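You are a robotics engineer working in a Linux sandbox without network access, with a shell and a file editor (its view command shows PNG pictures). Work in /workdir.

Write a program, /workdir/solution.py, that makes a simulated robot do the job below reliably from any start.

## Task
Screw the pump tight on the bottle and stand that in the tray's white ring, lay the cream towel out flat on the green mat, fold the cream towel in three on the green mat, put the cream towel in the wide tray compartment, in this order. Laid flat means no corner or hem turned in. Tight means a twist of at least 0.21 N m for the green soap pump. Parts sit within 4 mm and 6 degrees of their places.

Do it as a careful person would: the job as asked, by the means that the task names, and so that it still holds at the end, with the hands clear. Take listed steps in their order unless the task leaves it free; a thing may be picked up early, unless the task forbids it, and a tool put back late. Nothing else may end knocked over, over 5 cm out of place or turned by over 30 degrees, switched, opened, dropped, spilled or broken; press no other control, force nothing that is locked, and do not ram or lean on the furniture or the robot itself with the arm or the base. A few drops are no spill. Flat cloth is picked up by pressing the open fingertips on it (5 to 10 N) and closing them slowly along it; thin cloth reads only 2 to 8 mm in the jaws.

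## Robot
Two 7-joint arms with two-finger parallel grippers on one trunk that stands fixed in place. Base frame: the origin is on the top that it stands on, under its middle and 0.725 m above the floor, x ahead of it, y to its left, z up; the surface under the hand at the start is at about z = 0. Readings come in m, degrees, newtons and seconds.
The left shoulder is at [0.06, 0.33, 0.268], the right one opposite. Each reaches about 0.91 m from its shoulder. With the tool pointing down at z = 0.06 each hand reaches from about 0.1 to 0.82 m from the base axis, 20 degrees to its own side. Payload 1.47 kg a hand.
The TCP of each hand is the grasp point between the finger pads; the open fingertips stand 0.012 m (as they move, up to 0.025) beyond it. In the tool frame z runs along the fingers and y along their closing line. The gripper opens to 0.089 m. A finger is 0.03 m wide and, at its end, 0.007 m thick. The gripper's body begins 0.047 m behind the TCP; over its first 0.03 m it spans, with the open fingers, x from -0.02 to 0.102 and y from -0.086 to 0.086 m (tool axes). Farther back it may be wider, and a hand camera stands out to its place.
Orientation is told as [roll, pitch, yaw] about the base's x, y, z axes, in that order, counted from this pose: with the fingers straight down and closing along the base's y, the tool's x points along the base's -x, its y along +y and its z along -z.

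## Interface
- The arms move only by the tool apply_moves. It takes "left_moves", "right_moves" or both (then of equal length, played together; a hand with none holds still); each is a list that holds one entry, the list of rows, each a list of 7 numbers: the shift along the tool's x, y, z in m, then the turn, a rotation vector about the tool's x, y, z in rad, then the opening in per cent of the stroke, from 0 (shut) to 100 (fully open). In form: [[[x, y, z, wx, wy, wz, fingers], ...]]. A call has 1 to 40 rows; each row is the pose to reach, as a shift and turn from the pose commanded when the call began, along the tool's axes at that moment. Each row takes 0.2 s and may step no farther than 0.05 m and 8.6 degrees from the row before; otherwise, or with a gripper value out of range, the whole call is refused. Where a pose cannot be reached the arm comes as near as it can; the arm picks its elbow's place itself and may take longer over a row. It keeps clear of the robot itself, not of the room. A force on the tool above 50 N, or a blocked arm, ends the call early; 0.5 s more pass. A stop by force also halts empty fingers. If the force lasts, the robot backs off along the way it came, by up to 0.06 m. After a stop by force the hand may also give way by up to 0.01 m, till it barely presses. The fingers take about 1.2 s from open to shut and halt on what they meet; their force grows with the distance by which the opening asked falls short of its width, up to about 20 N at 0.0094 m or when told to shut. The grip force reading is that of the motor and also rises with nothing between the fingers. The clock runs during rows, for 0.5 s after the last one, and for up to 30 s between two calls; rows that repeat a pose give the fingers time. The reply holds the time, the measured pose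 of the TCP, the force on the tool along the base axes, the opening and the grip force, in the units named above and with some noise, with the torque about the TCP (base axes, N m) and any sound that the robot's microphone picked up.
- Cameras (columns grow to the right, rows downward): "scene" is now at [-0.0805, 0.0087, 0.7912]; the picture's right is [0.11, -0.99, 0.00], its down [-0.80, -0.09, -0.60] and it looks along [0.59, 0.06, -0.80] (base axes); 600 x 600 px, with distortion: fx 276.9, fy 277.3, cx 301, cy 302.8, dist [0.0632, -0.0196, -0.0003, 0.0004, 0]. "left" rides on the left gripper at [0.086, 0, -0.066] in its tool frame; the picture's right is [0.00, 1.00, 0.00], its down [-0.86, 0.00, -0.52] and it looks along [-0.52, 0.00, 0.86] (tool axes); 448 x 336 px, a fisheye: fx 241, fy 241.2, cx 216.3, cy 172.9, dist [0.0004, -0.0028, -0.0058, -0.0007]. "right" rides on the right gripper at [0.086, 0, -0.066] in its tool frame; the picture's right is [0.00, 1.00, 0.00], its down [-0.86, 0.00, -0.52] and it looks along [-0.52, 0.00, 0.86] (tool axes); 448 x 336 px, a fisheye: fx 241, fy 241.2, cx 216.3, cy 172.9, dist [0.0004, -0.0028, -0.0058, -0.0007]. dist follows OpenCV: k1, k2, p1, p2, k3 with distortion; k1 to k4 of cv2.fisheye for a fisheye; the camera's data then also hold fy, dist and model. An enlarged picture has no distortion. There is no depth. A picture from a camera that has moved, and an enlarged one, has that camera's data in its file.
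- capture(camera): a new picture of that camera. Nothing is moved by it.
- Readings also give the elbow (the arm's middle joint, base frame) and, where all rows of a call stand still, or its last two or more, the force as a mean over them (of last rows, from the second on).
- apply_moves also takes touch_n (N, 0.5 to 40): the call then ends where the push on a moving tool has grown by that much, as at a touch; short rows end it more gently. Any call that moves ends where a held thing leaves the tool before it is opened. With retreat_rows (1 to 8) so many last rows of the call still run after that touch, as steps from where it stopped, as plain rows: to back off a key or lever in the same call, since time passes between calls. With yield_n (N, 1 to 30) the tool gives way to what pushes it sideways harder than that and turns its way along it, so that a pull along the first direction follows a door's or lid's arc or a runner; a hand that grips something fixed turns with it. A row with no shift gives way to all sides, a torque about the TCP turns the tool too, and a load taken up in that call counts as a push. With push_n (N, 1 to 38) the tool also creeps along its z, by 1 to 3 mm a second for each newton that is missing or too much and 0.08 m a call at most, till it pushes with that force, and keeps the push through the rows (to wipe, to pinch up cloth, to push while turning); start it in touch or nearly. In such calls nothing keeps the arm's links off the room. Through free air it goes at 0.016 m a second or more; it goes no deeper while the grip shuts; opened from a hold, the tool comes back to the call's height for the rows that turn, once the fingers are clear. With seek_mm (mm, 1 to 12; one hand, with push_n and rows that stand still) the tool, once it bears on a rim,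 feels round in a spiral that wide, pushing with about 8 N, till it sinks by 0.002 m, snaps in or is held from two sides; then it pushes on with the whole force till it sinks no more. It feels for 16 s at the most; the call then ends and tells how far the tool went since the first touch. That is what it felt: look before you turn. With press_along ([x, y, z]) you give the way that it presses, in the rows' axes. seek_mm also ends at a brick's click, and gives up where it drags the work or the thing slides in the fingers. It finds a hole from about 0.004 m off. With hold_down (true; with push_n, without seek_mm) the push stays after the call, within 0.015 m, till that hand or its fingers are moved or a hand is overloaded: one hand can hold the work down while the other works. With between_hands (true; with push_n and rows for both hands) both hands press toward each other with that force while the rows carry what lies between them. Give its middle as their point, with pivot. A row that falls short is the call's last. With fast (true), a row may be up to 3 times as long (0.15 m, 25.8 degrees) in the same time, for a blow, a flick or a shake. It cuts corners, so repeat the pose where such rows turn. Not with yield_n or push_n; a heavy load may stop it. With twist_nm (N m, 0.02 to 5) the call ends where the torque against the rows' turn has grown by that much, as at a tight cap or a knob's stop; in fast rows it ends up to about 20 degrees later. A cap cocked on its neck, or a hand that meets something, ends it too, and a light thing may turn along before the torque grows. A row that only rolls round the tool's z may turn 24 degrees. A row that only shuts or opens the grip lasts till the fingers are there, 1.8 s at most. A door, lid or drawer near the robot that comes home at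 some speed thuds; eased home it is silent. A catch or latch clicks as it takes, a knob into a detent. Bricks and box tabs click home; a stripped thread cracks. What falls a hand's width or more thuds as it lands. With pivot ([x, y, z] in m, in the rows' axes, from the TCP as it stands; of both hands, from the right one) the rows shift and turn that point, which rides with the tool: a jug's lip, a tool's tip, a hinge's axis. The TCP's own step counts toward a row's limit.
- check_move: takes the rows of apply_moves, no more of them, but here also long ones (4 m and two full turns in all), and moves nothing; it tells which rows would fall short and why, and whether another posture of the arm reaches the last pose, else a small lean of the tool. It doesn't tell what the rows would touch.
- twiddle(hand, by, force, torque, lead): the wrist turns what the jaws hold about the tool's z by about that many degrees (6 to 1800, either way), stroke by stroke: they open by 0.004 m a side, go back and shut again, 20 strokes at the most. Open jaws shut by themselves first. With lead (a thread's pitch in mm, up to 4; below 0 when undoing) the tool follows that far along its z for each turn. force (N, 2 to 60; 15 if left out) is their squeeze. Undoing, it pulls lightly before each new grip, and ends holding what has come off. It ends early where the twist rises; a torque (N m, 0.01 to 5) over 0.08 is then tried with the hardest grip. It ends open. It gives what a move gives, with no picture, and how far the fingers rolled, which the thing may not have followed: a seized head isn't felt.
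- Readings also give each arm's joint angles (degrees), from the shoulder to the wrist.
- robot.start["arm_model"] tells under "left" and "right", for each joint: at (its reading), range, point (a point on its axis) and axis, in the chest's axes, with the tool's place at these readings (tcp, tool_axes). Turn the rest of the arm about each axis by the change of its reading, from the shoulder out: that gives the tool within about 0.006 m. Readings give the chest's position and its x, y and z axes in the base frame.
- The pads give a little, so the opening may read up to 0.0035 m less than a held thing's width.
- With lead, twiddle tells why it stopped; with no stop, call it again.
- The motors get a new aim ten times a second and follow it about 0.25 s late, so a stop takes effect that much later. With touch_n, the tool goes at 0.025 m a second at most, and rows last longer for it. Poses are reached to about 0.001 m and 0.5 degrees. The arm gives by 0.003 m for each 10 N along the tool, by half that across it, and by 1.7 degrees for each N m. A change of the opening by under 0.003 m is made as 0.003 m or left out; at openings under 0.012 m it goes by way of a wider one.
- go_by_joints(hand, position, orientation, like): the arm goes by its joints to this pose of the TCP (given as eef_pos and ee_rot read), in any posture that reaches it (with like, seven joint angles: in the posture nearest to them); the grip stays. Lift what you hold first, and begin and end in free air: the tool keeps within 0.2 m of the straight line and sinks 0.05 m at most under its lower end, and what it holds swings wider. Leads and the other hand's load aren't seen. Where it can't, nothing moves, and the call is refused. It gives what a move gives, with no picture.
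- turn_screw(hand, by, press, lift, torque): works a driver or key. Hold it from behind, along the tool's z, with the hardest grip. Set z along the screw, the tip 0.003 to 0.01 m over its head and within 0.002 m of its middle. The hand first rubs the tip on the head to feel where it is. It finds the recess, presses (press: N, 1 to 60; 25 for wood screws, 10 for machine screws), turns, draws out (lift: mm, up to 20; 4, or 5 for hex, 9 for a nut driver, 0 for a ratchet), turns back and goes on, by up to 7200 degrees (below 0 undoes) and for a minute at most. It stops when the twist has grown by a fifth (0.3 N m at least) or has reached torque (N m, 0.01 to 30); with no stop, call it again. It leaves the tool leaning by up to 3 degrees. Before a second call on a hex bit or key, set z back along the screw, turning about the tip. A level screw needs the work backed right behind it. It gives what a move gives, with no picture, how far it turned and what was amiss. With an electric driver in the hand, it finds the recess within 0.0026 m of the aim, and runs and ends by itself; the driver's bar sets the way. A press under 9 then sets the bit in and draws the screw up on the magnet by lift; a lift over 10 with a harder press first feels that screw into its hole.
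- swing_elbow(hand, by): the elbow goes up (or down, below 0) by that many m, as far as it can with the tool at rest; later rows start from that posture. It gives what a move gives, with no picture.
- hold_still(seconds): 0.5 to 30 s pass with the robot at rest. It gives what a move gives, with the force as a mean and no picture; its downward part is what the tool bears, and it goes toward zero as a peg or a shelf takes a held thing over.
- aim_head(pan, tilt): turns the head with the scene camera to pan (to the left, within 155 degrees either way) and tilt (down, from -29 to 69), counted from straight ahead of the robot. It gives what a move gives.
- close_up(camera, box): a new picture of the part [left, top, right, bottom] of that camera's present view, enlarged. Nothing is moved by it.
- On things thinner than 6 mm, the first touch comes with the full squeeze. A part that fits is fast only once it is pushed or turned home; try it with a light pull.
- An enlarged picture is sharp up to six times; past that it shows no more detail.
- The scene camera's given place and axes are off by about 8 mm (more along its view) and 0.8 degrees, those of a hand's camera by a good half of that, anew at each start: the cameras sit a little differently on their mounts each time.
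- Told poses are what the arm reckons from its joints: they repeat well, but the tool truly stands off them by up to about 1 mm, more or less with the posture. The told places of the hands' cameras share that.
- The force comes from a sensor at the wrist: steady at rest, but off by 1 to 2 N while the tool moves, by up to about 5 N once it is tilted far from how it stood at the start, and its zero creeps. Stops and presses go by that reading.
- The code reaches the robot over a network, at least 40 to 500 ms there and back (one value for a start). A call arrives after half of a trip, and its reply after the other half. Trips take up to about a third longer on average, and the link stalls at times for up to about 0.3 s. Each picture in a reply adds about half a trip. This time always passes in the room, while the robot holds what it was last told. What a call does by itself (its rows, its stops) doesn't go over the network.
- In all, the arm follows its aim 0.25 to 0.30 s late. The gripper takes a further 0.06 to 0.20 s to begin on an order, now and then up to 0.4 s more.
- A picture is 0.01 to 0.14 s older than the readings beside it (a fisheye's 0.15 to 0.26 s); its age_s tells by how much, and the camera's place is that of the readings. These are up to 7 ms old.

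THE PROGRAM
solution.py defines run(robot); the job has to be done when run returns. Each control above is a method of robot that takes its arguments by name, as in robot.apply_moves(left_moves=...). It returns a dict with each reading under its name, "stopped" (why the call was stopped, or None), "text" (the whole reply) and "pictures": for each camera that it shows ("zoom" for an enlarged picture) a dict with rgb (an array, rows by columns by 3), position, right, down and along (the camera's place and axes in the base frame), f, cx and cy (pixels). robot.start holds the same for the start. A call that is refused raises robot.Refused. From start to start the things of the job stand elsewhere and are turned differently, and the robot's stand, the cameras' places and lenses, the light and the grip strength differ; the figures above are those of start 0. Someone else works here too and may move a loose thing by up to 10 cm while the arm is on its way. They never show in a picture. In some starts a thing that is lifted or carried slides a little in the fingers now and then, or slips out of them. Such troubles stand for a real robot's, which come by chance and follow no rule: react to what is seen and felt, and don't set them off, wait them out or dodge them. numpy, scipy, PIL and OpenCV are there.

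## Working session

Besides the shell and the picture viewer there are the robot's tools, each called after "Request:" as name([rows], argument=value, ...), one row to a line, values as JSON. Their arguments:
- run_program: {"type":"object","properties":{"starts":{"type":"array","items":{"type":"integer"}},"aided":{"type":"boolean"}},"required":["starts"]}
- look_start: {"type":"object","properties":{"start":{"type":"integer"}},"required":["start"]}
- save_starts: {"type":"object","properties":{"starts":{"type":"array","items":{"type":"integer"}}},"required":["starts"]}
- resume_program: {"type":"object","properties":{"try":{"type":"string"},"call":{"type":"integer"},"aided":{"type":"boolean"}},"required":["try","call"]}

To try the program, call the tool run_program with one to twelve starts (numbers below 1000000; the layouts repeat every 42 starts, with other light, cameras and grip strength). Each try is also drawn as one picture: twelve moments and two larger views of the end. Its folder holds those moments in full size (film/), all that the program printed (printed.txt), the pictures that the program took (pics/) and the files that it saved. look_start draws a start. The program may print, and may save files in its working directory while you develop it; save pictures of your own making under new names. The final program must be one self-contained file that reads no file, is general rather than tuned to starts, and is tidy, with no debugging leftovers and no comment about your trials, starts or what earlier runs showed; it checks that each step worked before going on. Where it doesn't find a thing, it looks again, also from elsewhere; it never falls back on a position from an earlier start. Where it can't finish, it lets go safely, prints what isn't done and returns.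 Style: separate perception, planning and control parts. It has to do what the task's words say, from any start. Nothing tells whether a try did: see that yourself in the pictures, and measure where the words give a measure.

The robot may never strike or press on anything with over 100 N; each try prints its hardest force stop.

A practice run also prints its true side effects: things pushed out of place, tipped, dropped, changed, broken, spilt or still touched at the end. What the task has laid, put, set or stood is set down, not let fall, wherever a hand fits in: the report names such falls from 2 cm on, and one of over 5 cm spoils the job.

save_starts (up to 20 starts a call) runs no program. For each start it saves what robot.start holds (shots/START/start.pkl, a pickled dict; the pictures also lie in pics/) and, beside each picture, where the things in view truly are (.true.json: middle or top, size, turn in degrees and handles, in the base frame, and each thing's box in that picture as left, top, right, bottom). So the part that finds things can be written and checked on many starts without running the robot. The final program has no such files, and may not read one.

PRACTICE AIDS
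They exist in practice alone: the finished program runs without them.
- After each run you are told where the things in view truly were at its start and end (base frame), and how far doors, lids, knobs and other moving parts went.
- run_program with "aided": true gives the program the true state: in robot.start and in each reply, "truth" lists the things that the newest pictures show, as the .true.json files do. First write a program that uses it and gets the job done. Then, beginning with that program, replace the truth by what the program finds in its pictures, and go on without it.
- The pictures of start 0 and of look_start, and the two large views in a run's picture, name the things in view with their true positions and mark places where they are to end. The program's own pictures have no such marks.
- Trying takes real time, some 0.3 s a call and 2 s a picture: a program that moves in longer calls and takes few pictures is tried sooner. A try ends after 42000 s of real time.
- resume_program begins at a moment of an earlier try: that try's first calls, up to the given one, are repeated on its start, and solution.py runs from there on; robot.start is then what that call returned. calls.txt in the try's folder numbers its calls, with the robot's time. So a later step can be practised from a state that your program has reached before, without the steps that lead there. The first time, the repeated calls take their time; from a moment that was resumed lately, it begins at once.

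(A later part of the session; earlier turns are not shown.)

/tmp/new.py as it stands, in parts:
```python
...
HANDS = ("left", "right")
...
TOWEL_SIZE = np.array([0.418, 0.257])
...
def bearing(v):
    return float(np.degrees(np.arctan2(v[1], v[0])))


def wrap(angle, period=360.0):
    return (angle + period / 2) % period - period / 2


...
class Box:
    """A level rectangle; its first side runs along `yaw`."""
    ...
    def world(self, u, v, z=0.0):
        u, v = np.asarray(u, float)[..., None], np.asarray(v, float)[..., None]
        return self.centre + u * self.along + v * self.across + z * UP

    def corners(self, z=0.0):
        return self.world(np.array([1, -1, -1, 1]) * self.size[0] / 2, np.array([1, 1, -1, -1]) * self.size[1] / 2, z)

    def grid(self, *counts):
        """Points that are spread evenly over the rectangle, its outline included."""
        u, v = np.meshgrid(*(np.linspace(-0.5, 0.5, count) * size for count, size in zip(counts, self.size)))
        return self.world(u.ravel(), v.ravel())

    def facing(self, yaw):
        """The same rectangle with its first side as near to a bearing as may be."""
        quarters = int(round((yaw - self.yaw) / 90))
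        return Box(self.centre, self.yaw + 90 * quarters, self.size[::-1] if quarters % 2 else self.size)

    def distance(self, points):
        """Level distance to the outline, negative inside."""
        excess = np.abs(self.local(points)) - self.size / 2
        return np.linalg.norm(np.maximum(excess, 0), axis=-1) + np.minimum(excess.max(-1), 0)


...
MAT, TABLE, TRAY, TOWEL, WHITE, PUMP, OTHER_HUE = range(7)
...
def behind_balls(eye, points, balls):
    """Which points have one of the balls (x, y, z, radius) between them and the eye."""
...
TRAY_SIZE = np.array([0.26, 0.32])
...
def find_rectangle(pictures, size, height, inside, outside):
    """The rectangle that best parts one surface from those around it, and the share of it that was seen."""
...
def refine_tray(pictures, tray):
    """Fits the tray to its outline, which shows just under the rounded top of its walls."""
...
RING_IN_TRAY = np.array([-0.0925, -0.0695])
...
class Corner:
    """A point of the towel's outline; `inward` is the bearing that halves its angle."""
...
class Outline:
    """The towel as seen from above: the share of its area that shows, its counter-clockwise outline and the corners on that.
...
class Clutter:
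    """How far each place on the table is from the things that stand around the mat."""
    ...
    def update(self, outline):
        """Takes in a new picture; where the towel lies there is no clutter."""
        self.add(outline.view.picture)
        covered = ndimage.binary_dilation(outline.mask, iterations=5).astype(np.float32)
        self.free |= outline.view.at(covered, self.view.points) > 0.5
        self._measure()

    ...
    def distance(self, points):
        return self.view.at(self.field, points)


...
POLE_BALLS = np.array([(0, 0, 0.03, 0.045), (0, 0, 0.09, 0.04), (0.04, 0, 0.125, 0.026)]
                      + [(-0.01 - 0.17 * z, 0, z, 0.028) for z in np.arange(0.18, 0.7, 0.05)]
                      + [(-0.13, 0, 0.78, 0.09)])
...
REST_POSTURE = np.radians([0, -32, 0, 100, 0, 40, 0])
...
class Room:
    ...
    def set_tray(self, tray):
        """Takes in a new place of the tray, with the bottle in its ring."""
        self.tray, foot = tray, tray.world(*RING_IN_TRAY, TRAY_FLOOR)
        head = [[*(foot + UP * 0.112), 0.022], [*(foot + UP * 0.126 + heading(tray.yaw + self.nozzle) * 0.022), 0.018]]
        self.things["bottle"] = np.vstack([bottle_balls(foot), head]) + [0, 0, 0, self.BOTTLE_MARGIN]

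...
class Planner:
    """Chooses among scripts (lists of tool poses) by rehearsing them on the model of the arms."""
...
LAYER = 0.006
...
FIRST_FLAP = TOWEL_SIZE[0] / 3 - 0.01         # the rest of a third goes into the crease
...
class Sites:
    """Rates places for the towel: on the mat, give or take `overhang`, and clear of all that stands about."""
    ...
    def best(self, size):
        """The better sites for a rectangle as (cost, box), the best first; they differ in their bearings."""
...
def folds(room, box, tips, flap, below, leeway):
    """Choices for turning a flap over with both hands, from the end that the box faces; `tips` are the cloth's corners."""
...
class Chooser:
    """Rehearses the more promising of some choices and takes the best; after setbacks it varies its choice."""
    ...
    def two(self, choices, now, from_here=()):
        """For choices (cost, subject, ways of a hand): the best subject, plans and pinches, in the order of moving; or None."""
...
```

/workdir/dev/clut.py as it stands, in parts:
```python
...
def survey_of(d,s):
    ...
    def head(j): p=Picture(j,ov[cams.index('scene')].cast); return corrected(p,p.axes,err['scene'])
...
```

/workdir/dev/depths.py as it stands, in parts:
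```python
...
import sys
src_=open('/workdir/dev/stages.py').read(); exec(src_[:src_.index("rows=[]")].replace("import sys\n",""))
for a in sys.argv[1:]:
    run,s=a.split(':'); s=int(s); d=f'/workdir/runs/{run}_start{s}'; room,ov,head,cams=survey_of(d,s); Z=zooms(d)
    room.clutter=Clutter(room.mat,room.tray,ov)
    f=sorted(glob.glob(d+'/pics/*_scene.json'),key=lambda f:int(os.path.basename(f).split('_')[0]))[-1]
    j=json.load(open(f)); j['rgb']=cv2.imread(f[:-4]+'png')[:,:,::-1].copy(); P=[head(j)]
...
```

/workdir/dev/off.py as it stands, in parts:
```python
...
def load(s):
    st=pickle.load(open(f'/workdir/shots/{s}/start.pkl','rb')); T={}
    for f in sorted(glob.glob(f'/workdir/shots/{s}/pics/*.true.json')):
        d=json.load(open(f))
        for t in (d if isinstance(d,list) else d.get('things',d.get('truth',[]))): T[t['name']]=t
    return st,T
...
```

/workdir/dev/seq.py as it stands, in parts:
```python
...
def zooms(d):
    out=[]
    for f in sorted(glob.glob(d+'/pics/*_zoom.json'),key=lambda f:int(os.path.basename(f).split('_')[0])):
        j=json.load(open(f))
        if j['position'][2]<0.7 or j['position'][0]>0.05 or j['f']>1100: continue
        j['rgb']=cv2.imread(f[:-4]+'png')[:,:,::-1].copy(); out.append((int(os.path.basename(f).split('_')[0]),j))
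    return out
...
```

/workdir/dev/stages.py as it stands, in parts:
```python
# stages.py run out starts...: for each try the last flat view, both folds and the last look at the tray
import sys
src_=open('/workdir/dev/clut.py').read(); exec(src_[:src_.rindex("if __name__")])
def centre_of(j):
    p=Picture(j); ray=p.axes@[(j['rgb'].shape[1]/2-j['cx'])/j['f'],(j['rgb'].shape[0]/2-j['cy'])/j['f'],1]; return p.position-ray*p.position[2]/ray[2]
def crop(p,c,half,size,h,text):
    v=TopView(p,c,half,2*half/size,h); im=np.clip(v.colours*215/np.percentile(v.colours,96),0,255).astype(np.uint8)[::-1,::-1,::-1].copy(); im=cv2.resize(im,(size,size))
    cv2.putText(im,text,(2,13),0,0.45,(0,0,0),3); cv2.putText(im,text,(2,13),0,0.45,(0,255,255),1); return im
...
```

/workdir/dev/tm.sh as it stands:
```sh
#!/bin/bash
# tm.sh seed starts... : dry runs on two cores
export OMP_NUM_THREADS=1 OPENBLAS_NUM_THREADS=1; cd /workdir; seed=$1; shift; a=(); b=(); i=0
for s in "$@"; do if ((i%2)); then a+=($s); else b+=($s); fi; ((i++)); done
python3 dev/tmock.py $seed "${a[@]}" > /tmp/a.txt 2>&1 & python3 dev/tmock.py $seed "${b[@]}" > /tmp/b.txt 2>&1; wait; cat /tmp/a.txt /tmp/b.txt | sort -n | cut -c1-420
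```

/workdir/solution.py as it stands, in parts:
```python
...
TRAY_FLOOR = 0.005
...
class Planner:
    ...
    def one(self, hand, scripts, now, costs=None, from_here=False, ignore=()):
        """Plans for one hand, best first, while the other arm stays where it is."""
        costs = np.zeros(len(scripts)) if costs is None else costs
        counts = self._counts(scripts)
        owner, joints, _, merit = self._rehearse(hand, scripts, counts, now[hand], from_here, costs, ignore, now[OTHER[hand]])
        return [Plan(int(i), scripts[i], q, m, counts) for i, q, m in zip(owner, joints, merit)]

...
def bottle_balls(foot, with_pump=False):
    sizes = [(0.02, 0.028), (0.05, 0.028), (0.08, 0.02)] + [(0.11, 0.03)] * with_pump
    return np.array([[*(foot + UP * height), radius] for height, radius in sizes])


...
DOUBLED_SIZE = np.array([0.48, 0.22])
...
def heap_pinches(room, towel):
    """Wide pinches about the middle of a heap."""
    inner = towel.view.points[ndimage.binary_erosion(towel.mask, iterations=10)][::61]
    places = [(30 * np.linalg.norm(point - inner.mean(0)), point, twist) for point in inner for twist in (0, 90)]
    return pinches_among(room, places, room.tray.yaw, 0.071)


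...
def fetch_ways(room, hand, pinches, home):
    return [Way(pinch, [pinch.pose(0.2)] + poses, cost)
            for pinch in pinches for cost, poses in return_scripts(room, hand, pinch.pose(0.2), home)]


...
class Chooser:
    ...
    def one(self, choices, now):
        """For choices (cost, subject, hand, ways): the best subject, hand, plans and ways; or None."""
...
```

```bash
cd /workdir; cat > dev/homes2.py <<'E'
# homes2.py run:start...: the homes with and without leeway, from a try's own survey
import sys,warnings; warnings.filterwarnings('ignore')
src_=open('/workdir/dev/stages.py').read(); exec(src_[:src_.index("rows=[]")].replace("import sys\n",""))
for a in sys.argv[1:]:
    run,s=a.split(':'); s=int(s); d=f'/workdir/runs/{run}_start{s}'; room,ov,head,cams=survey_of(d,s); Z=zooms(d)
    room.clutter=Clutter(room.mat,room.tray,ov)
    f=sorted(glob.glob(d+'/pics/*_scene.json'),key=lambda f:int(os.path.basename(f).split('_')[0]))[-1]
    j=json.load(open(f)); j['rgb']=cv2.imread(f[:-4]+'png')[:,:,::-1].copy(); P=[head(j)]
    tray,seen=find_rectangle(P,TRAY_SIZE,0.012,TRAY,[MAT,TABLE]); tray=refine_tray(P,Box(tray.centre,room.tray.yaw+wrap(tray.yaw-room.tray.yaw,180),TRAY_SIZE))
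    room.nozzle=bearing(room.tray.world(*RING_IN_TRAY)-room.mat.centre)+60-room.tray.yaw
    room.set_tray(tray if np.linalg.norm(tray.corners()-room.tray.corners(),axis=1).max()>0.01 else room.tray)
    p=head(Z[0][1]); room.clutter.update(Outline(p,room.mat.centre,0.004,lambda P:behind_balls(p.position,P,(POLE_BALLS+[0,0,0,0.012])[:-2]),lambda P:room.mat.distance(P)<0.02))
    ch=Chooser(Planner(load(s%42)[0],room)); out=[]
    for cost,site in Sites(room,0.025).best(TOWEL_SIZE)[:4]:
        r=[]
        for lw in (0.025,0.0):
            ends=[folds(room,b,[Corner(p,0.0) for p in b.corners()],FIRST_FLAP,LAYER,lw) for b in (site,site.facing(site.yaw+180))]
            c=[ch.two(x,dict.fromkeys(HANDS,REST_POSTURE)) for x in ends]
            r.append(1.5*cost-0.6*min(f[1]['left'].merit if f else -10 for f in c))
        out.append(f"{site.yaw:.0f}/tr{room.tray.distance(site.grid(30,30)).min()*1000:.0f}/c{cost:.1f}: {r[0]:.1f}>{r[1]:.1f} |")
    print(a,s%42,*out,flush=True)
E
export OMP_NUM_THREADS=1 OPENBLAS_NUM_THREADS=1
(timeout 300 python3 dev/homes2.py 029:359 029:351 029:346 029:360 029:340 029:344 029:369 029:376 > /tmp/d1.txt 2>&1 &  timeout 300 python3 dev/homes2.py 030:383 030:389 030:395 030:397 030:404 030:405 030:414 030:419 > /tmp/d2.txt 2>&1; wait); cat /tmp/d1.txt /tmp/d2.txt
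```

```text
029:359 23 90/tr19/c1.7: -0.5>-0.5 |
029:351 15 90/tr12/c1.6: -0.6>-0.6 | 60/tr11/c7.5: 8.4>17.3 |
029:346 10 90/tr27/c1.7: -0.3>-0.3 |
029:360 24 90/tr22/c2.1: 1.7>1.7 | 60/tr2/c7.6: 9.2>17.4 | 6/tr8/c7.8: 17.7>17.7 |
029:340 4 90/tr24/c0.3: -3.3>-3.3 | 180/tr18/c1.4: -1.6>-1.6 | 60/tr23/c2.4: 9.6>9.6 | 120/tr26/c2.7: 3.3>3.3 |
029:344 8 90/tr17/c0.6: -3.1>6.9 | 0/tr44/c1.3: -3.1>-3.1 | 45/tr0/c5.9: 4.1>4.3 |
029:369 33 90/tr19/c0.8: -1.6>-1.6 | 180/tr18/c1.7: -0.9>-0.9 | 60/tr16/c2.1: 0.1>0.1 | 120/tr-2/c5.5: 14.3>14.3 |
029:376 40 180/tr36/c1.8: -0.6>-0.6 | 84/tr-1/c5.5: 5.4>5.4 | 45/tr-2/c6.1: 15.2>15.2 | 60/tr-4/c6.8: 9.2>16.2 |
030:383 5 90/tr24/c1.9: 1.5>1.5 | 60/tr8/c7.6: 9.0>17.4 |
030:389 11 90/tr39/c1.6: -1.5>-1.5 |
030:395 17 84/tr8/c4.4: 5.6>5.6 | 60/tr-6/c10.3: 12.0>12.0 |
030:397 19 84/tr12/c4.3: 6.7>6.7 | 60/tr29/c7.8: 10.1>17.6 |
030:404 26 105/tr16/c0.8: -2.8>7.2 | 0/tr24/c1.3: -3.1>-3.1 | 120/tr-0/c4.5: 2.1>12.7 | 60/tr-2/c5.3: 2.9>2.9 |
030:405 27 90/tr45/c2.0: 1.6>1.6 | 60/tr-2/c7.7: 9.3>17.6 |
030:414 36 90/tr17/c1.9: 1.2>1.2 |
030:419 41 90/tr39/c1.8: 1.6>1.6 |
```

```bash
cd /workdir; cat > /tmp/f.py <<'E'
import sys,warnings; warnings.filterwarnings('ignore')
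src_=open('/workdir/dev/stages.py').read(); exec(src_[:src_.index("rows=[]")].replace("import sys\n",""))
s=397; d=f'/workdir/runs/030_start{s}'; room,ov,head,cams=survey_of(d,s); Z=zooms(d); room.clutter=Clutter(room.mat,room.tray,ov)
F=[f for f in sorted(glob.glob(d+'/pics/*_scene.json'),key=lambda f:int(os.path.basename(f).split('_')[0])) if int(os.path.basename(f).split('_')[0])<305]
j=json.load(open(F[-1])); j['rgb']=cv2.imread(F[-1][:-4]+'png')[:,:,::-1].copy(); P=[head(j)]
tray,seen=find_rectangle(P,TRAY_SIZE,0.012,TRAY,[MAT,TABLE]); tray=refine_tray(P,Box(tray.centre,room.tray.yaw+wrap(tray.yaw-room.tray.yaw,180),TRAY_SIZE)); room.set_tray(tray)
T=[]; done=False
for n,j in Z:
    if not 295<n<350: continue
    p=head(j); o=Outline(p,centre_of(j),0.016,lambda P:behind_balls(p.position,P,np.vstack([(POLE_BALLS+[0,0,0,0.012])[:-2],bottle_balls(tray.world(*RING_IN_TRAY,TRAY_FLOOR))])),lambda P:(room.mat.distance(P)<0.02)|(tray.distance(P)<0))
    sh=np.mean(tray.distance(o.points)<0); print(n,round(o.share,2),round(sh,2)); im=crop(p,tray.centre,0.3,400,0.016,f'{n}')
    if sh>0.35 and not done:
        done=True; room.clutter.update(o); pin=heap_pinches(room,o); home=Sites(room,0.05).best(DOUBLED_SIZE)[0][1].centre
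        ch=Chooser(Planner(load(s%42)[0],room)); r=ch.one([(0.0,None,h,lambda h=h:fetch_ways(room,h,pin,home)) for h in HANDS],dict.fromkeys(HANDS,REST_POSTURE))
        print(r[1],r[2][0].merit,[q.round(2) for q,_ in r[2][0].poses],'bottle',tray.world(*RING_IN_TRAY))
        u=[(int(200-(q[1]-tray.centre[1])/0.6*400),int(200-(q[0]-tray.centre[0])/0.6*400)) for q,_ in r[2][0].poses]; cv2.polylines(im,[np.array(u)],False,(0,0,255),2)
    T.append(im)
cv2.imwrite('/tmp/q.png',np.hstack(T[:4]))
E
python3 /tmp/f.py; diff /tmp/solution_030.py solution.py | grep '^>' | cut -c1-140 | head -120
```

```text
309 0.33 0.0
313 0.33 0.0
331 0.36 0.83
right 2.8801460115718958 [array([ 0.49, -0.21,  0.12]), array([ 0.49, -0.21,  0.02]), array([ 0.49, -0.21,  0.2 ]), array([ 0.49, -0.21,  0.62]), array([ 0.45, -0.06,  0.62]), array([ 0.2 , -0.01,  0.62]), array([ 0.2 , -0.01,  0.06])] bottle [ 0.3767 -0.1717  0.    ]
335 0.36 0.83
342 0.31 0.0
> HEM_LEEWAY = 0.025              # how much farther in that pinch may be
> FLAP_LEEWAY = 0.005             # and how much for a fold, where a deeper one leaves the hem doubled back
> ONE_LAYER = 0.0058              # the widest that fingers read with a single layer pinched
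> BOTTLE_BERTH = 0.14
> def hem_pinches(room, hem, corner, leeway=HEM_LEEWAY, freely=False):
>     places = [(40 * more + (6 if freely else 3) * deeper + abs(skew) / 20,
>                corner.point + along * (SIDE_INSET + more) - hem.outward * (HEM_INSET + deeper * leeway), 90 + skew)
>               for more in (0.0, 0.02, 0.04) for deeper in (0.0, 0.4, 1.0) for skew in ((0, -20, 20) if freely else (0,))]
> def heap_pinches(room, towel):
>     """Wide pinches about the middle of a heap."""
>     inner = towel.view.points[ndimage.binary_erosion(towel.mask, iterations=10)][::61]
>     places = [(30 * np.linalg.norm(point - inner.mean(0)), point, twist) for point in inner for twist in (0, 90)]
>     return pinches_among(room, places, room.tray.yaw, 0.071)
> 
> 
> def folds(room, box, tips, flap, below, leeway):
>         return lambda hand: fold_ways(hem_pinches(room, hem, corners[hand], leeway, freely), crease, box.along, tip_over, below)
> def return_scripts(room, hand, pose, home):
>     """Scripts (cost, poses) that take the towel, as it hangs from a hand, straight up, round the bottle and down at `home`."""
>     line = Box(pose[0], bearing(home - pose[0]), [0, 0])
>     ahead, aside = line.local(room.tray.world(*RING_IN_TRAY))
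>     in_the_way = ahead > 0 and abs(aside) < BOTTLE_BERTH
>     middle = line.world(ahead, aside - np.sign(aside) * BOTTLE_BERTH) if in_the_way else (pose[0] + home) / 2
>     scripts = []
>     for height, swivel, lean in itertools.product((0.62, 0.55, 0.48), (0, -50, 50), (0, 25, 50)):
>         points = [at_height(point, height) for point in (pose[0], middle, home)] + [at_height(home, 0.06)]
>         scripts.append((-20 * (height - 0.62) + abs(swivel) / 100 + lean / 100,
>                         [(p, tool(bearing(-pose[1][:, 0]) + swivel, *leaning(hand, p, lean))) for p in points]))
>     return scripts
> 
> 
> def fetch_ways(room, hand, pinches, home):
>     return [Way(pinch, [pinch.pose(0.2)] + poses, cost)
>             for pinch in pinches for cost, poses in return_scripts(room, hand, pinch.pose(0.2), home)]
> 
> 
>     def pinch(self, pinches, push=8, least=0.0):
>         """Sets the fingertips of these hands on the cloth, then shuts them slowly along it; `least` is the thinnest good hold."""
>         missed = [pinch.point for hand, pinch in pinches.items() if not rig.holds(hand) or rig.gap(hand) < least]
>             raise Mishap("the fingers closed on too little")
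>             ends = [folds(self.room, box, [Corner(point, 0.0) for point in box.corners()], FIRST_FLAP, LAYER, 0.0)
>     def fold(self, boxes, flap, below, leeway):
>         options = [self.chooser.two(folds(self.room, box, self.seen.tips(box), flap, below, leeway), self.rig.joints())
>                    for box in boxes]
>         self.pinch({hand: ways[plan.index].pinch}, 10, ONE_LAYER + 0.001)
>         if self.rig.gap(hand) > ONE_LAYER:
>             self.carry({hand: plan.poses[4:5]}, step=0.022, step_angle=5, smooth=True, rest=8)
>         if self.rig.gap(hand) <= ONE_LAYER:
>             self.bring_back(hand)
>             raise Mishap("layers have slid from the fingers, so that the folds are open")
>     def free_place(self):
>         return Sites(self.room, 0.05).best(DOUBLED_SIZE)[0][1].centre
> 
>     def bring_back(self, hand):
>         """Takes the towel that hangs from a hand back to the mat."""
>         pose = self.rig.pose(hand)
>         costs, scripts = zip(*return_scripts(self.room, hand, pose, self.free_place()))
>         for plan in self.rig.planner.one(hand, [[pose] + poses for poses in scripts], self.rig.joints(), costs, True)[:1]:
>             self.carry({hand: plan.poses[1:]}, step=0.025, smooth=True)
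> 
>     def fetch(self):
>         """Takes the rumpled towel out of the tray and lets it down on the mat; False if no arm can."""
>         pinches, home = heap_pinches(self.room, self.seen), self.free_place()
>         choices = [(0.0, None, hand, lambda hand=hand: fetch_ways(self.room, hand, pinches, home)) for hand in HANDS]
>         found = self.chooser.one(choices, self.rig.joints())
>         if not found:
>             return False
>         _, hand, plans, ways = found
>         plan = self.rig.begin(hand, plans)
>         self.pinch({hand: ways[plan.index].pinch})
>         self.carry({hand: plan.poses[2:]}, step=0.025, smooth=True)
>         self.let_go([hand])
>         return True
> 
>             home = at_height(self.free_place() - middle, 0.0)
>         self.folds, self.lays, self.stalls, self.refusals, self.carries, self.best_share = 0, 0, 0, 0, 0, 0.0
>         for _ in range(23):
>         self.carries, leeway = 0, FLAP_LEEWAY if self.refusals < 3 else HEM_LEEWAY
>             folded = self.cloth.fold([box], box.size[0] / 2, 2 * LAYER, leeway + 0.003)
>             folded = self.lies_flat(seen) and self.cloth.fold([box, box.facing(box.yaw + 180)], FIRST_FLAP, LAYER, leeway)
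>             self.folds, self.refusals = 0, self.refusals + (folded is None)
>             if not (np.mean(room.tray.distance(seen.points) < 0) > 0.35 and self.cloth.fetch()):
>                 self.spread(seen)
```

View /tmp/q.png

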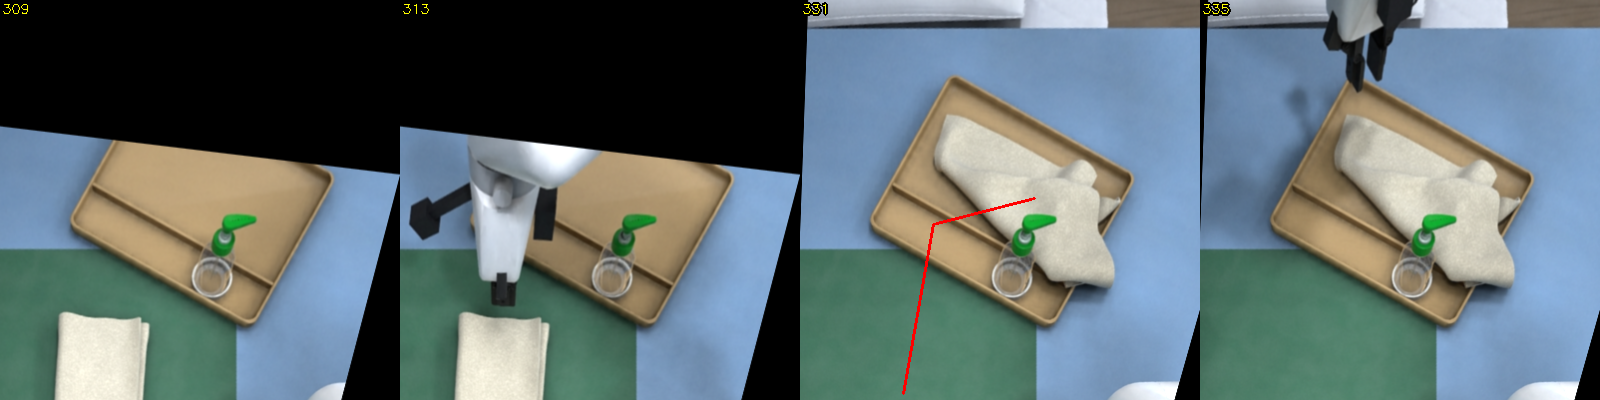

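```bash
cd /workdir; cat src/*.py > solution.py; python3 dev/undef.py solution.py; python3 -m py_compile solution.py && awk 'length>130' solution.py | wc -l; grep -n -i "start [0-9]\|trial\|earlier run\|debug\|TODO\|open(" solution.py; cp solution.py /tmp/solution_031.py; rm -rf /tmp/src_031; cp -r src /tmp/src_031; time MODE=sr dev/tm.sh 5 19 8
```

```text
0
8 t=695 cpu=14.0 prep10s c0.9 H0/tr47/0.0 trail-r M180 sw99 L(32>0 m10.1 sw99) s(90>90 m10.2 off9 tr47 cl121 sw99) fold178 fold358 BACK-r h0.62 b0.15/0.15 cl0.21 MISHAP(lds are open []) trail-l M0 sw99 L(149>180 m10.7 off9 tr47 cl121 sw99) fold183 fold3 in12/-0 stow BACK-r h0.62 b0.14/0.14 cl0.28 trail-r M180 sw99 L(149>180 m10.1 off9 tr47 cl121 sw99) fold179 fold359 in12/0 stow stowed
19 t=733 cpu=11.0 slideTrue 22 prep9s c15.7 SLID[0.035 0.003] c4.2 H84/tr10/0.0 trail-l M84 sw95 L(120>84 m5.7 sw99) L(85>84 m7.4 off24 tr10 cl110 sw99) fold264 fold84 BACK-r h0.62 b0.11/0.15 cl0.18 MISHAP(lds are open []) trail-l M84 sw95 L(55>84 m8.9 off24 tr10 cl110 sw99) fold264 fold84 in12/-0 stow BACK-r h0.62 b0.12/0.15 cl0.19 trail-l M84 sw95 L(116>84 m5.9 off24 tr10 cl110 sw99) fold260 fold80 in12/0 stow stow
real	2m7.554s
user	3m47.371s
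sys	0m7.615s
```

Request:
run_program(starts=[422,423,427,433,439,442,446,447,448,450,455,457])

```text
start 422: the program ran to its end; ended at 682 s after 299 calls; force stops 0; side effects: none; picture: runs/031_start422/film.png
truly, at the start (base frame, m): washstand tray middle [0.34, -0.32, 0.01], turned -10.0 degrees; ribbed bottle middle [0.378, -0.256, 0.051], turned -10.0 degrees; green soap pump middle [0.352, -0.382, 0.02], turned -94.0 degrees; cream towel middle [0.335, 0.081, 0.019], its own corners [[0.229, 0.029, 0.005], [0.329, -0.005, 0.005], [0.463, -0.025, 0.004], [0.25, 0.072, 0.056]], 32% lying open; green mat top [0.385, 0.02, 0.0], turned -90.0 degrees; wide tray compartment top [0.375, -0.327, 0.005], turned -10.0 degrees; green soap pump head middle [0.416, -0.392, 0.018], slid to -0.0 (shut 0.0, open 0.009); blank module middle [0.285, 0.292, 0.016], turned -87.0 degrees; blue barred rocker middle [0.375, 0.333, 0.021], turned -90.0 degrees; red switch module middle [0.285, 0.348, 0.018], turned -92.0 degrees
truly, at the end (base frame, m): washstand tray middle [0.34, -0.32, 0.01], turned -10.0 degrees; ribbed bottle middle [0.236, -0.374, 0.051], turned -58.0 degrees; green soap pump middle [0.236, -0.374, 0.059], turned 179.0 degrees; cream towel middle [0.368, -0.333, 0.017], its own corners [[0.414, -0.463, 0.024], [0.436, -0.21, 0.021], [0.309, -0.201, 0.04], [0.287, -0.454, 0.028]], 35% lying open; green mat top [0.385, 0.02, 0.0], turned -90.0 degrees; wide tray compartment top [0.375, -0.327, 0.005], turned -10.0 degrees
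truly, parts that move: green soap pump head slides from 0 (shut) to 9 (open) mm: -0 at the start, -0 to -0 on the way, -0 at the end

start 423: the program ran to its end; ended at 576 s after 267 calls; force stops 0; side effects: none; picture: runs/031_start423/film.png
truly, at the start (base frame, m): washstand tray middle [0.507, -0.098, 0.01], turned -179.0 degrees; ribbed bottle middle [0.483, -0.168, 0.051], turned -179.0 degrees; green soap pump middle [0.483, -0.04, 0.02], turned 98.0 degrees; cream towel middle [0.142, -0.109, 0.019], its own corners [[0.169, -0.223, 0.005], [0.226, -0.13, 0.006], [0.266, 0.004, 0.006], [0.136, -0.197, 0.054]], 32% lying open; green mat top [0.18, -0.015, 0.0], turned 0.0 degrees; wide tray compartment top [0.472, -0.098, 0.005], turned -179.0 degrees; green soap pump head middle [0.419, -0.042, 0.018], slid to -0.0 (shut 0.0, open 0.009)
truly, at the end (base frame, m): washstand tray middle [0.507, -0.098, 0.01], turned -179.0 degrees; ribbed bottle middle [0.6, -0.027, 0.051], turned 144.0 degrees; green soap pump middle [0.6, -0.027, 0.059], turned 179.0 degrees; cream towel middle [0.478, -0.109, 0.018], its own corners [[0.396, 0.006, 0.02], [0.431, -0.242, 0.029], [0.55, -0.221, 0.023], [0.515, 0.005, 0.009]], 33% lying open; green mat top [0.18, -0.015, 0.0], turned 0.0 degrees; wide tray compartment top [0.472, -0.098, 0.005], turned -179.0 degrees
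truly, parts that move: green soap pump head slides from 0 (shut) to 9 (open) mm: -0 at the start, -0 to -0 on the way, -0 at the end

start 427: the program ran to its end; ended at 599 s after 255 calls; force stops 0; side effects: none; picture: runs/031_start427/film.png
truly, at the start (base frame, m): washstand tray middle [0.544, -0.139, 0.01], turned 109.0 degrees; ribbed bottle middle [0.47, -0.138, 0.051], turned 109.0 degrees; green soap pump middle [0.592, -0.098, 0.02], turned 26.0 degrees; cream towel middle [0.123, -0.101, 0.019], its own corners [[0.146, -0.216, 0.005], [0.206, -0.123, 0.005], [0.253, -0.002, 0.006], [0.116, -0.183, 0.055]], 31% lying open; green mat top [0.18, -0.015, 0.0], turned 0.0 degrees; wide tray compartment top [0.533, -0.106, 0.005], turned 109.0 degrees; green soap pump head middle [0.569, -0.038, 0.018], slid to -0.0 (shut 0.0, open 0.009)
truly, at the end (base frame, m): washstand tray middle [0.579, -0.138, 0.01], turned 98.0 degrees; ribbed bottle middle [0.662, -0.221, 0.051], turned 79.0 degrees; green soap pump middle [0.662, -0.221, 0.059], turned -171.0 degrees; cream towel middle [0.567, -0.096, 0.017], its own corners [[0.45, -0.16, 0.019], [0.697, -0.13, 0.014], [0.694, -0.03, 0.033], [0.446, -0.036, 0.037]], 33% lying open; green mat top [0.18, -0.015, 0.0], turned 0.0 degrees; wide tray compartment top [0.574, -0.103, 0.005], turned 98.0 degrees
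truly, parts that move: green soap pump head slides from 0 (shut) to 9 (open) mm: -0 at the start, -0 to -0 on the way, -0 at the end

start 433: the program ran to its end; ended at 559 s after 273 calls; force stops 0; side effects: none; picture: runs/031_start433/film.png
truly, at the start (base frame, m): washstand tray middle [0.201, 0.057, 0.01], turned -1.0 degrees; ribbed bottle middle [0.228, 0.126, 0.051], turned -1.0 degrees; green soap pump middle [0.222, -0.002, 0.02], turned -85.0 degrees; cream towel middle [0.585, 0.069, 0.018], its own corners [[0.568, 0.183, 0.005], [0.508, 0.098, 0.008], [0.444, -0.016, 0.006], [0.603, 0.15, 0.056]], 32% lying open; green mat top [0.52, 0.015, 0.0], turned 180.0 degrees; wide tray compartment top [0.236, 0.056, 0.005], turned -1.0 degrees; green soap pump head middle [0.286, -0.002, 0.018], slid to -0.0 (shut 0.0, open 0.009)
truly, at the end (base frame, m): washstand tray middle [0.201, 0.057, 0.01], turned -1.0 degrees; ribbed bottle middle [0.105, -0.011, 0.051], turned -73.0 degrees; green soap pump middle [0.105, -0.011, 0.059], turned -171.0 degrees; cream towel middle [0.222, 0.053, 0.016], its own corners [[0.155, 0.172, 0.028], [0.186, -0.075, 0.024], [0.298, -0.069, 0.025], [0.257, 0.182, 0.03]], 34% lying open; green mat top [0.52, 0.015, 0.0], turned 180.0 degrees; wide tray compartment top [0.236, 0.056, 0.005], turned -1.0 degrees
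truly, parts that move: green soap pump head slides from 0 (shut) to 9 (open) mm: -0 at the start, -0 to -0 on the way, -0 at the end

start 439: the program ran to its end; ended at 924 s after 401 calls; force stops 0; side effects: none; picture: runs/031_start439/film.png
truly, at the start (base frame, m): washstand tray middle [0.454, -0.147, 0.01], turned -50.0 degrees; ribbed bottle middle [0.524, -0.121, 0.051], turned -50.0 degrees; green soap pump middle [0.424, -0.202, 0.02], turned -134.0 degrees; cream towel middle [0.159, -0.052, 0.018], its own corners [[0.226, -0.145, 0.006], [0.239, -0.048, 0.005], [0.245, 0.087, 0.005], [0.18, -0.138, 0.06]], 32% lying open; green mat top [0.18, -0.015, 0.0], turned 0.0 degrees; wide tray compartment top [0.477, -0.174, 0.005], turned -50.0 degrees; green soap pump head middle [0.466, -0.25, 0.018], slid to -0.0 (shut 0.0, open 0.009)
truly, at the end (base frame, m): washstand tray middle [0.489, -0.163, 0.01], turned -29.0 degrees; ribbed bottle middle [0.374, -0.18, 0.051], turned -122.0 degrees; green soap pump middle [0.374, -0.18, 0.059], turned 24.0 degrees; cream towel middle [0.514, -0.171, 0.016], its own corners [[0.635, -0.114, 0.029], [0.491, -0.312, 0.028], [0.396, -0.244, 0.018], [0.543, -0.036, 0.025]], 34% lying open; green mat top [0.18, -0.015, 0.0], turned 0.0 degrees; wide tray compartment top [0.52, -0.18, 0.005], turned -29.0 degrees
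truly, parts that move: green soap pump head slides from 0 (shut) to 9 (open) mm: -0 at the start, -0 to -0 on the way, -0 at the end

start 442: the program ran to its end; ended at 552 s after 245 calls; force stops 0; side effects: none; picture: runs/031_start442/film.png
truly, at the start (base frame, m): washstand tray middle [0.489, -0.283, 0.01], turned 157.0 degrees; ribbed bottle middle [0.439, -0.338, 0.051], turned 157.0 degrees; green soap pump middle [0.49, -0.22, 0.02], turned 74.0 degrees; cream towel middle [0.427, 0.143, 0.019], its own corners [[0.323, 0.087, 0.007], [0.422, 0.057, 0.006], [0.553, 0.033, 0.004], [0.343, 0.132, 0.052]], 32% lying open; green mat top [0.385, 0.07, 0.0], turned -90.0 degrees; wide tray compartment top [0.457, -0.269, 0.005], turned 157.0 degrees; green soap pump head middle [0.43, -0.197, 0.018], slid to -0.0 (shut 0.0, open 0.009); blank module middle [0.285, 0.342, 0.016], turned -87.0 degrees; blue barred rocker middle [0.375, 0.383, 0.021], turned -90.0 degrees
truly, at the end (base frame, m): washstand tray middle [0.489, -0.283, 0.01], turned 157.0 degrees; ribbed bottle middle [0.603, -0.254, 0.051], turned -177.0 degrees; green soap pump middle [0.603, -0.254, 0.059], turned -123.0 degrees; cream towel middle [0.451, -0.277, 0.016], its own corners [[0.454, -0.413, 0.017], [0.548, -0.179, 0.019], [0.426, -0.139, 0.038], [0.345, -0.379, 0.031]], 35% lying open; green mat top [0.385, 0.07, 0.0], turned -90.0 degrees; wide tray compartment top [0.457, -0.269, 0.005], turned 157.0 degrees
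truly, parts that move: green soap pump head slides from 0 (shut) to 9 (open) mm: -0 at the start, -0 to -0 on the way, -0 at the end

start 446: the program ran to its end; ended at 588 s after 273 calls; force stops 0; side effects: none; picture: runs/031_start446/film.png
truly, at the start (base frame, m): washstand tray middle [0.476, -0.333, 0.01], turned -163.0 degrees; ribbed bottle middle [0.473, -0.407, 0.051], turned -163.0 degrees; green soap pump middle [0.438, -0.284, 0.02], turned 114.0 degrees; cream towel middle [0.354, 0.087, 0.019], its own corners [[0.244, 0.095, 0.006], [0.314, 0.015, 0.006], [0.42, -0.064, 0.005], [0.274, 0.112, 0.057]], 32% lying open; green mat top [0.385, 0.02, 0.0], turned -90.0 degrees; wide tray compartment top [0.443, -0.343, 0.005], turned -163.0 degrees; green soap pump head middle [0.377, -0.304, 0.018], slid to -0.0 (shut 0.0, open 0.009); blank module middle [0.285, 0.292, 0.016], turned -87.0 degrees; blue barred rocker middle [0.375, 0.333, 0.021], turned -90.0 degrees; red switch module middle [0.285, 0.348, 0.018], turned -92.0 degrees; red barred rocker middle [0.375, 0.385, 0.021], turned -90.0 degrees; rocker board middle [0.375, 0.385, 0.011], turned -90.0 degrees
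truly, at the end (base frame, m): washstand tray middle [0.476, -0.333, 0.01], turned -163.0 degrees; ribbed bottle middle [0.545, -0.238, 0.051], turned 39.0 degrees; green soap pump middle [0.545, -0.238, 0.059], turned -120.0 degrees; cream towel middle [0.444, -0.348, 0.016], its own corners [[0.539, -0.452, 0.016], [0.458, -0.207, 0.019], [0.337, -0.253, 0.038], [0.424, -0.492, 0.03]], 35% lying open; green mat top [0.385, 0.02, 0.0], turned -90.0 degrees; wide tray compartment top [0.443, -0.343, 0.005], turned -163.0 degrees
truly, parts that move: green soap pump head slides from 0 (shut) to 9 (open) mm: -0 at the start, -0 to -0 on the way, -0 at the end

start 447: the program ran to its end; ended at 587 s after 288 calls; force stops 0; side effects: none; picture: runs/031_start447/film.png
truly, at the start (base frame, m): washstand tray middle [0.482, -0.136, 0.01], turned -30.0 degrees; ribbed bottle middle [0.539, -0.088, 0.051], turned -30.0 degrees; green soap pump middle [0.472, -0.198, 0.02], turned -114.0 degrees; cream towel middle [0.17, -0.042, 0.019], its own corners [[0.231, -0.134, 0.003], [0.245, -0.036, 0.004], [0.253, 0.098, 0.005], [0.194, -0.126, 0.059]], 31% lying open; green mat top [0.18, -0.015, 0.0], turned 0.0 degrees; wide tray compartment top [0.512, -0.154, 0.005], turned -30.0 degrees; green soap pump head middle [0.528, -0.229, 0.018], slid to -0.0 (shut 0.0, open 0.009)
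truly, at the end (base frame, m): washstand tray middle [0.521, -0.129, 0.01], turned -10.0 degrees; ribbed bottle middle [0.417, -0.181, 0.051], turned 151.0 degrees; green soap pump middle [0.417, -0.181, 0.059], turned -81.0 degrees; cream towel middle [0.551, -0.123, 0.015], its own corners [[0.477, -0.007, 0.022], [0.478, -0.259, 0.01], [0.591, -0.253, 0.016], [0.627, 0.001, 0.018]], 37% lying open; green mat top [0.18, -0.015, 0.0], turned 0.0 degrees; wide tray compartment top [0.556, -0.135, 0.005], turned -10.0 degrees
truly, parts that move: green soap pump head slides from 0 (shut) to 9 (open) mm: -0 at the start, -0 to -0 on the way, -0 at the end

start 448: the program ran to its end; ended at 510 s after 254 calls; force stops 0; side effects: none; picture: runs/031_start448/film.png
truly, at the start (base frame, m): washstand tray middle [0.382, -0.311, 0.01], turned 24.0 degrees; ribbed bottle middle [0.376, -0.237, 0.051], turned 24.0 degrees; green soap pump middle [0.427, -0.355, 0.02], turned -59.0 degrees; cream towel middle [0.362, 0.047, 0.019], its own corners [[0.25, 0.036, 0.006], [0.332, -0.029, 0.005], [0.454, -0.088, 0.006], [0.277, 0.069, 0.058]], 31% lying open; green mat top [0.335, -0.03, 0.0], turned -90.0 degrees; wide tray compartment top [0.414, -0.297, 0.005], turned 24.0 degrees; green soap pump head middle [0.484, -0.327, 0.018], slid to -0.0 (shut 0.0, open 0.009); blank module middle [0.235, 0.242, 0.016], turned -87.0 degrees; blue barred rocker middle [0.325, 0.283, 0.021], turned -90.0 degrees
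truly, at the end (base frame, m): washstand tray middle [0.382, -0.311, 0.01], turned 24.0 degrees; ribbed bottle middle [0.326, -0.414, 0.051], turned 13.0 degrees; green soap pump middle [0.326, -0.414, 0.059], turned -119.0 degrees; cream towel middle [0.415, -0.295, 0.016], its own corners [[0.52, -0.387, 0.019], [0.409, -0.159, 0.024], [0.288, -0.222, 0.032], [0.409, -0.445, 0.024]], 37% lying open; green mat top [0.335, -0.03, 0.0], turned -90.0 degrees; wide tray compartment top [0.414, -0.297, 0.005], turned 24.0 degrees
truly, parts that move: green soap pump head slides from 0 (shut) to 9 (open) mm: -0 at the start, -0 to -0 on the way, -0 at the end

start 450: the program ran to its end; ended at 629 s after 287 calls; force stops 1, the hardest at 92 N; side effects: none; picture: runs/031_start450/film.png
truly, at the start (base frame, m): washstand tray middle [0.362, -0.339, 0.01], turned -156.0 degrees; ribbed bottle middle [0.368, -0.413, 0.051], turned -156.0 degrees; green soap pump middle [0.317, -0.295, 0.02], turned 121.0 degrees; cream towel middle [0.33, 0.118, 0.019], its own corners [[0.218, 0.118, 0.005], [0.293, 0.044, 0.005], [0.407, -0.026, 0.005], [0.247, 0.139, 0.058]], 31% lying open; green mat top [0.385, 0.02, 0.0], turned -90.0 degrees; wide tray compartment top [0.33, -0.353, 0.005], turned -156.0 degrees; green soap pump head middle [0.259, -0.323, 0.018], slid to -0.0 (shut 0.0, open 0.009)
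truly, at the end (base frame, m): washstand tray middle [0.362, -0.339, 0.01], turned -156.0 degrees; ribbed bottle middle [0.418, -0.237, 0.051], turned 26.0 degrees; green soap pump middle [0.418, -0.237, 0.059], turned -139.0 degrees; cream towel middle [0.337, -0.354, 0.016], its own corners [[0.342, -0.221, 0.019], [0.433, -0.459, 0.011], [0.323, -0.501, 0.028], [0.226, -0.268, 0.027]], 36% lying open; green mat top [0.385, 0.02, 0.0], turned -90.0 degrees; wide tray compartment top [0.33, -0.353, 0.005], turned -156.0 degrees
truly, parts that move: green soap pump head slides from 0 (shut) to 9 (open) mm: -0 at the start, -0 to -0 on the way, -0 at the end
trying the pump again: the right arm finds no way
trying the towel again: stopped (left hand): the force on the tool passed its limit at 92 N (the readings are from after the stop); the commanded pose is now the measured one

start 455: the program ran to its end; ended at 662 s after 293 calls; force stops 0; side effects: none; picture: runs/031_start455/film.png
truly, at the start (base frame, m): washstand tray middle [0.548, -0.037, 0.01], turned 74.0 degrees; ribbed bottle middle [0.487, 0.006, 0.051], turned 74.0 degrees; green soap pump middle [0.61, -0.031, 0.02], turned -9.0 degrees; cream towel middle [0.136, -0.083, 0.019], its own corners [[0.214, -0.161, 0.005], [0.213, -0.058, 0.005], [0.19, 0.072, 0.003], [0.183, -0.153, 0.056]], 30% lying open; green mat top [0.18, -0.015, 0.0], turned 0.0 degrees; wide tray compartment top [0.557, -0.004, 0.005], turned 74.0 degrees; green soap pump head middle [0.626, 0.031, 0.018], slid to -0.0 (shut 0.0, open 0.009)
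truly, at the end (base frame, m): washstand tray middle [0.548, -0.037, 0.01], turned 74.0 degrees; ribbed bottle middle [0.589, -0.147, 0.051], turned 50.0 degrees; green soap pump middle [0.589, -0.147, 0.059], turned 120.0 degrees; cream towel middle [0.558, -0.001, 0.016], its own corners [[0.698, 0.024, 0.029], [0.452, 0.083, 0.032], [0.427, -0.03, 0.018], [0.678, -0.081, 0.012]], 35% lying open; green mat top [0.18, -0.015, 0.0], turned 0.0 degrees; wide tray compartment top [0.557, -0.004, 0.005], turned 74.0 degrees
truly, parts that move: green soap pump head slides from 0 (shut) to 9 (open) mm: -0 at the start, -0 to -0 on the way, -0 at the end

start 457: the program ran to its end; ended at 531 s after 243 calls; force stops 0; side effects: none; picture: runs/031_start457/film.png
truly, at the start (base frame, m): washstand tray middle [0.37, -0.324, 0.01], turned 16.0 degrees; ribbed bottle middle [0.375, -0.25, 0.051], turned 16.0 degrees; green soap pump middle [0.409, -0.374, 0.02], turned -67.0 degrees; cream towel middle [0.356, 0.108, 0.018], its own corners [[0.245, 0.113, 0.005], [0.315, 0.037, 0.006], [0.422, -0.044, 0.005], [0.276, 0.135, 0.058]], 31% lying open; green mat top [0.385, 0.02, 0.0], turned -90.0 degrees; wide tray compartment top [0.404, -0.314, 0.005], turned 16.0 degrees; green soap pump head middle [0.47, -0.354, 0.018], slid to -0.0 (shut 0.0, open 0.009)
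truly, at the end (base frame, m): washstand tray middle [0.37, -0.324, 0.01], turned 16.0 degrees; ribbed bottle middle [0.3, -0.417, 0.051], turned -138.0 degrees; green soap pump middle [0.3, -0.417, 0.059], turned 79.0 degrees; cream towel middle [0.414, -0.306, 0.016], its own corners [[0.511, -0.407, 0.019], [0.417, -0.178, 0.028], [0.304, -0.218, 0.03], [0.408, -0.451, 0.029]], 34% lying open; green mat top [0.385, 0.02, 0.0], turned -90.0 degrees; wide tray compartment top [0.404, -0.314, 0.005], turned 16.0 degrees
truly, parts that move: green soap pump head slides from 0 (shut) to 9 (open) mm: -0 at the start, -0 to -0 on the way, -0 at the end
```

```bash
cd /workdir; cmp solution.py runs/031_start450/solution.py && echo same; export OMP_NUM_THREADS=1 OPENBLAS_NUM_THREADS=1
(python3 dev/stages.py 031 /tmp/s1.png 422 423 427 433 > /tmp/o1.txt 2>&1; python3 dev/stages.py 031 /tmp/s3.png 448 450 455 457 > /tmp/o3.txt 2>&1) & python3 dev/stages.py 031 /tmp/s2.png 439 442 446 447 > /tmp/o2.txt 2>&1; wait; cat /tmp/o1.txt /tmp/o2.txt /tmp/o3.txt; for d in runs/031_*; do echo "$d: $(cat $d/printed.txt | cut -c1-160)"; done
```

```text
same
422 shares 0.33 0.45 0.56 0.90 1.00 0.69 0.35
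423 shares 0.32 0.36 0.51 0.34 0.92 0.99 0.69 0.36
427 shares 0.31 0.40 0.44 0.37 0.98 1.00 0.69 0.36
433 shares 0.34 0.43 0.36 0.41 0.89 1.20 1.00 1.15 0.69 0.37
439 shares 0.32 0.34 0.46 0.71 0.74 0.11 0.96 0.79 0.98 0.95 0.67 0.34
442 shares 0.33 0.36 0.58 0.36 0.97 0.99 0.69 0.36
446 shares 0.33 0.40 0.49 0.62 0.52 0.93 0.99 0.69 0.35
447 shares 0.31 0.37 0.42 0.84 0.59 0.99 1.10 0.68 0.36
448 shares 0.32 0.41 0.52 0.76 1.00 0.70 0.36
450 shares 0.32 0.37 0.41 0.93 1.01 0.71 0.39
455 shares 0.31 0.31 0.55 0.50 0.62 0.97 1.00 0.71 0.36
457 shares 0.32 0.30 0.46 0.94 0.99 0.69 0.36
runs/031_start422: 
runs/031_start423: 
runs/031_start427: 
runs/031_start433: 
runs/031_start439: 
runs/031_start442: 
runs/031_start446: 
runs/031_start447: 
runs/031_start448: 
runs/031_start450: trying the pump again: the right arm finds no way
trying the towel again: stopped (left hand): the force on the tool passed its limit at 92 N (the readings are from after the stop); the commanded pose is now th
runs/031_start455: 
runs/031_start457: 
```

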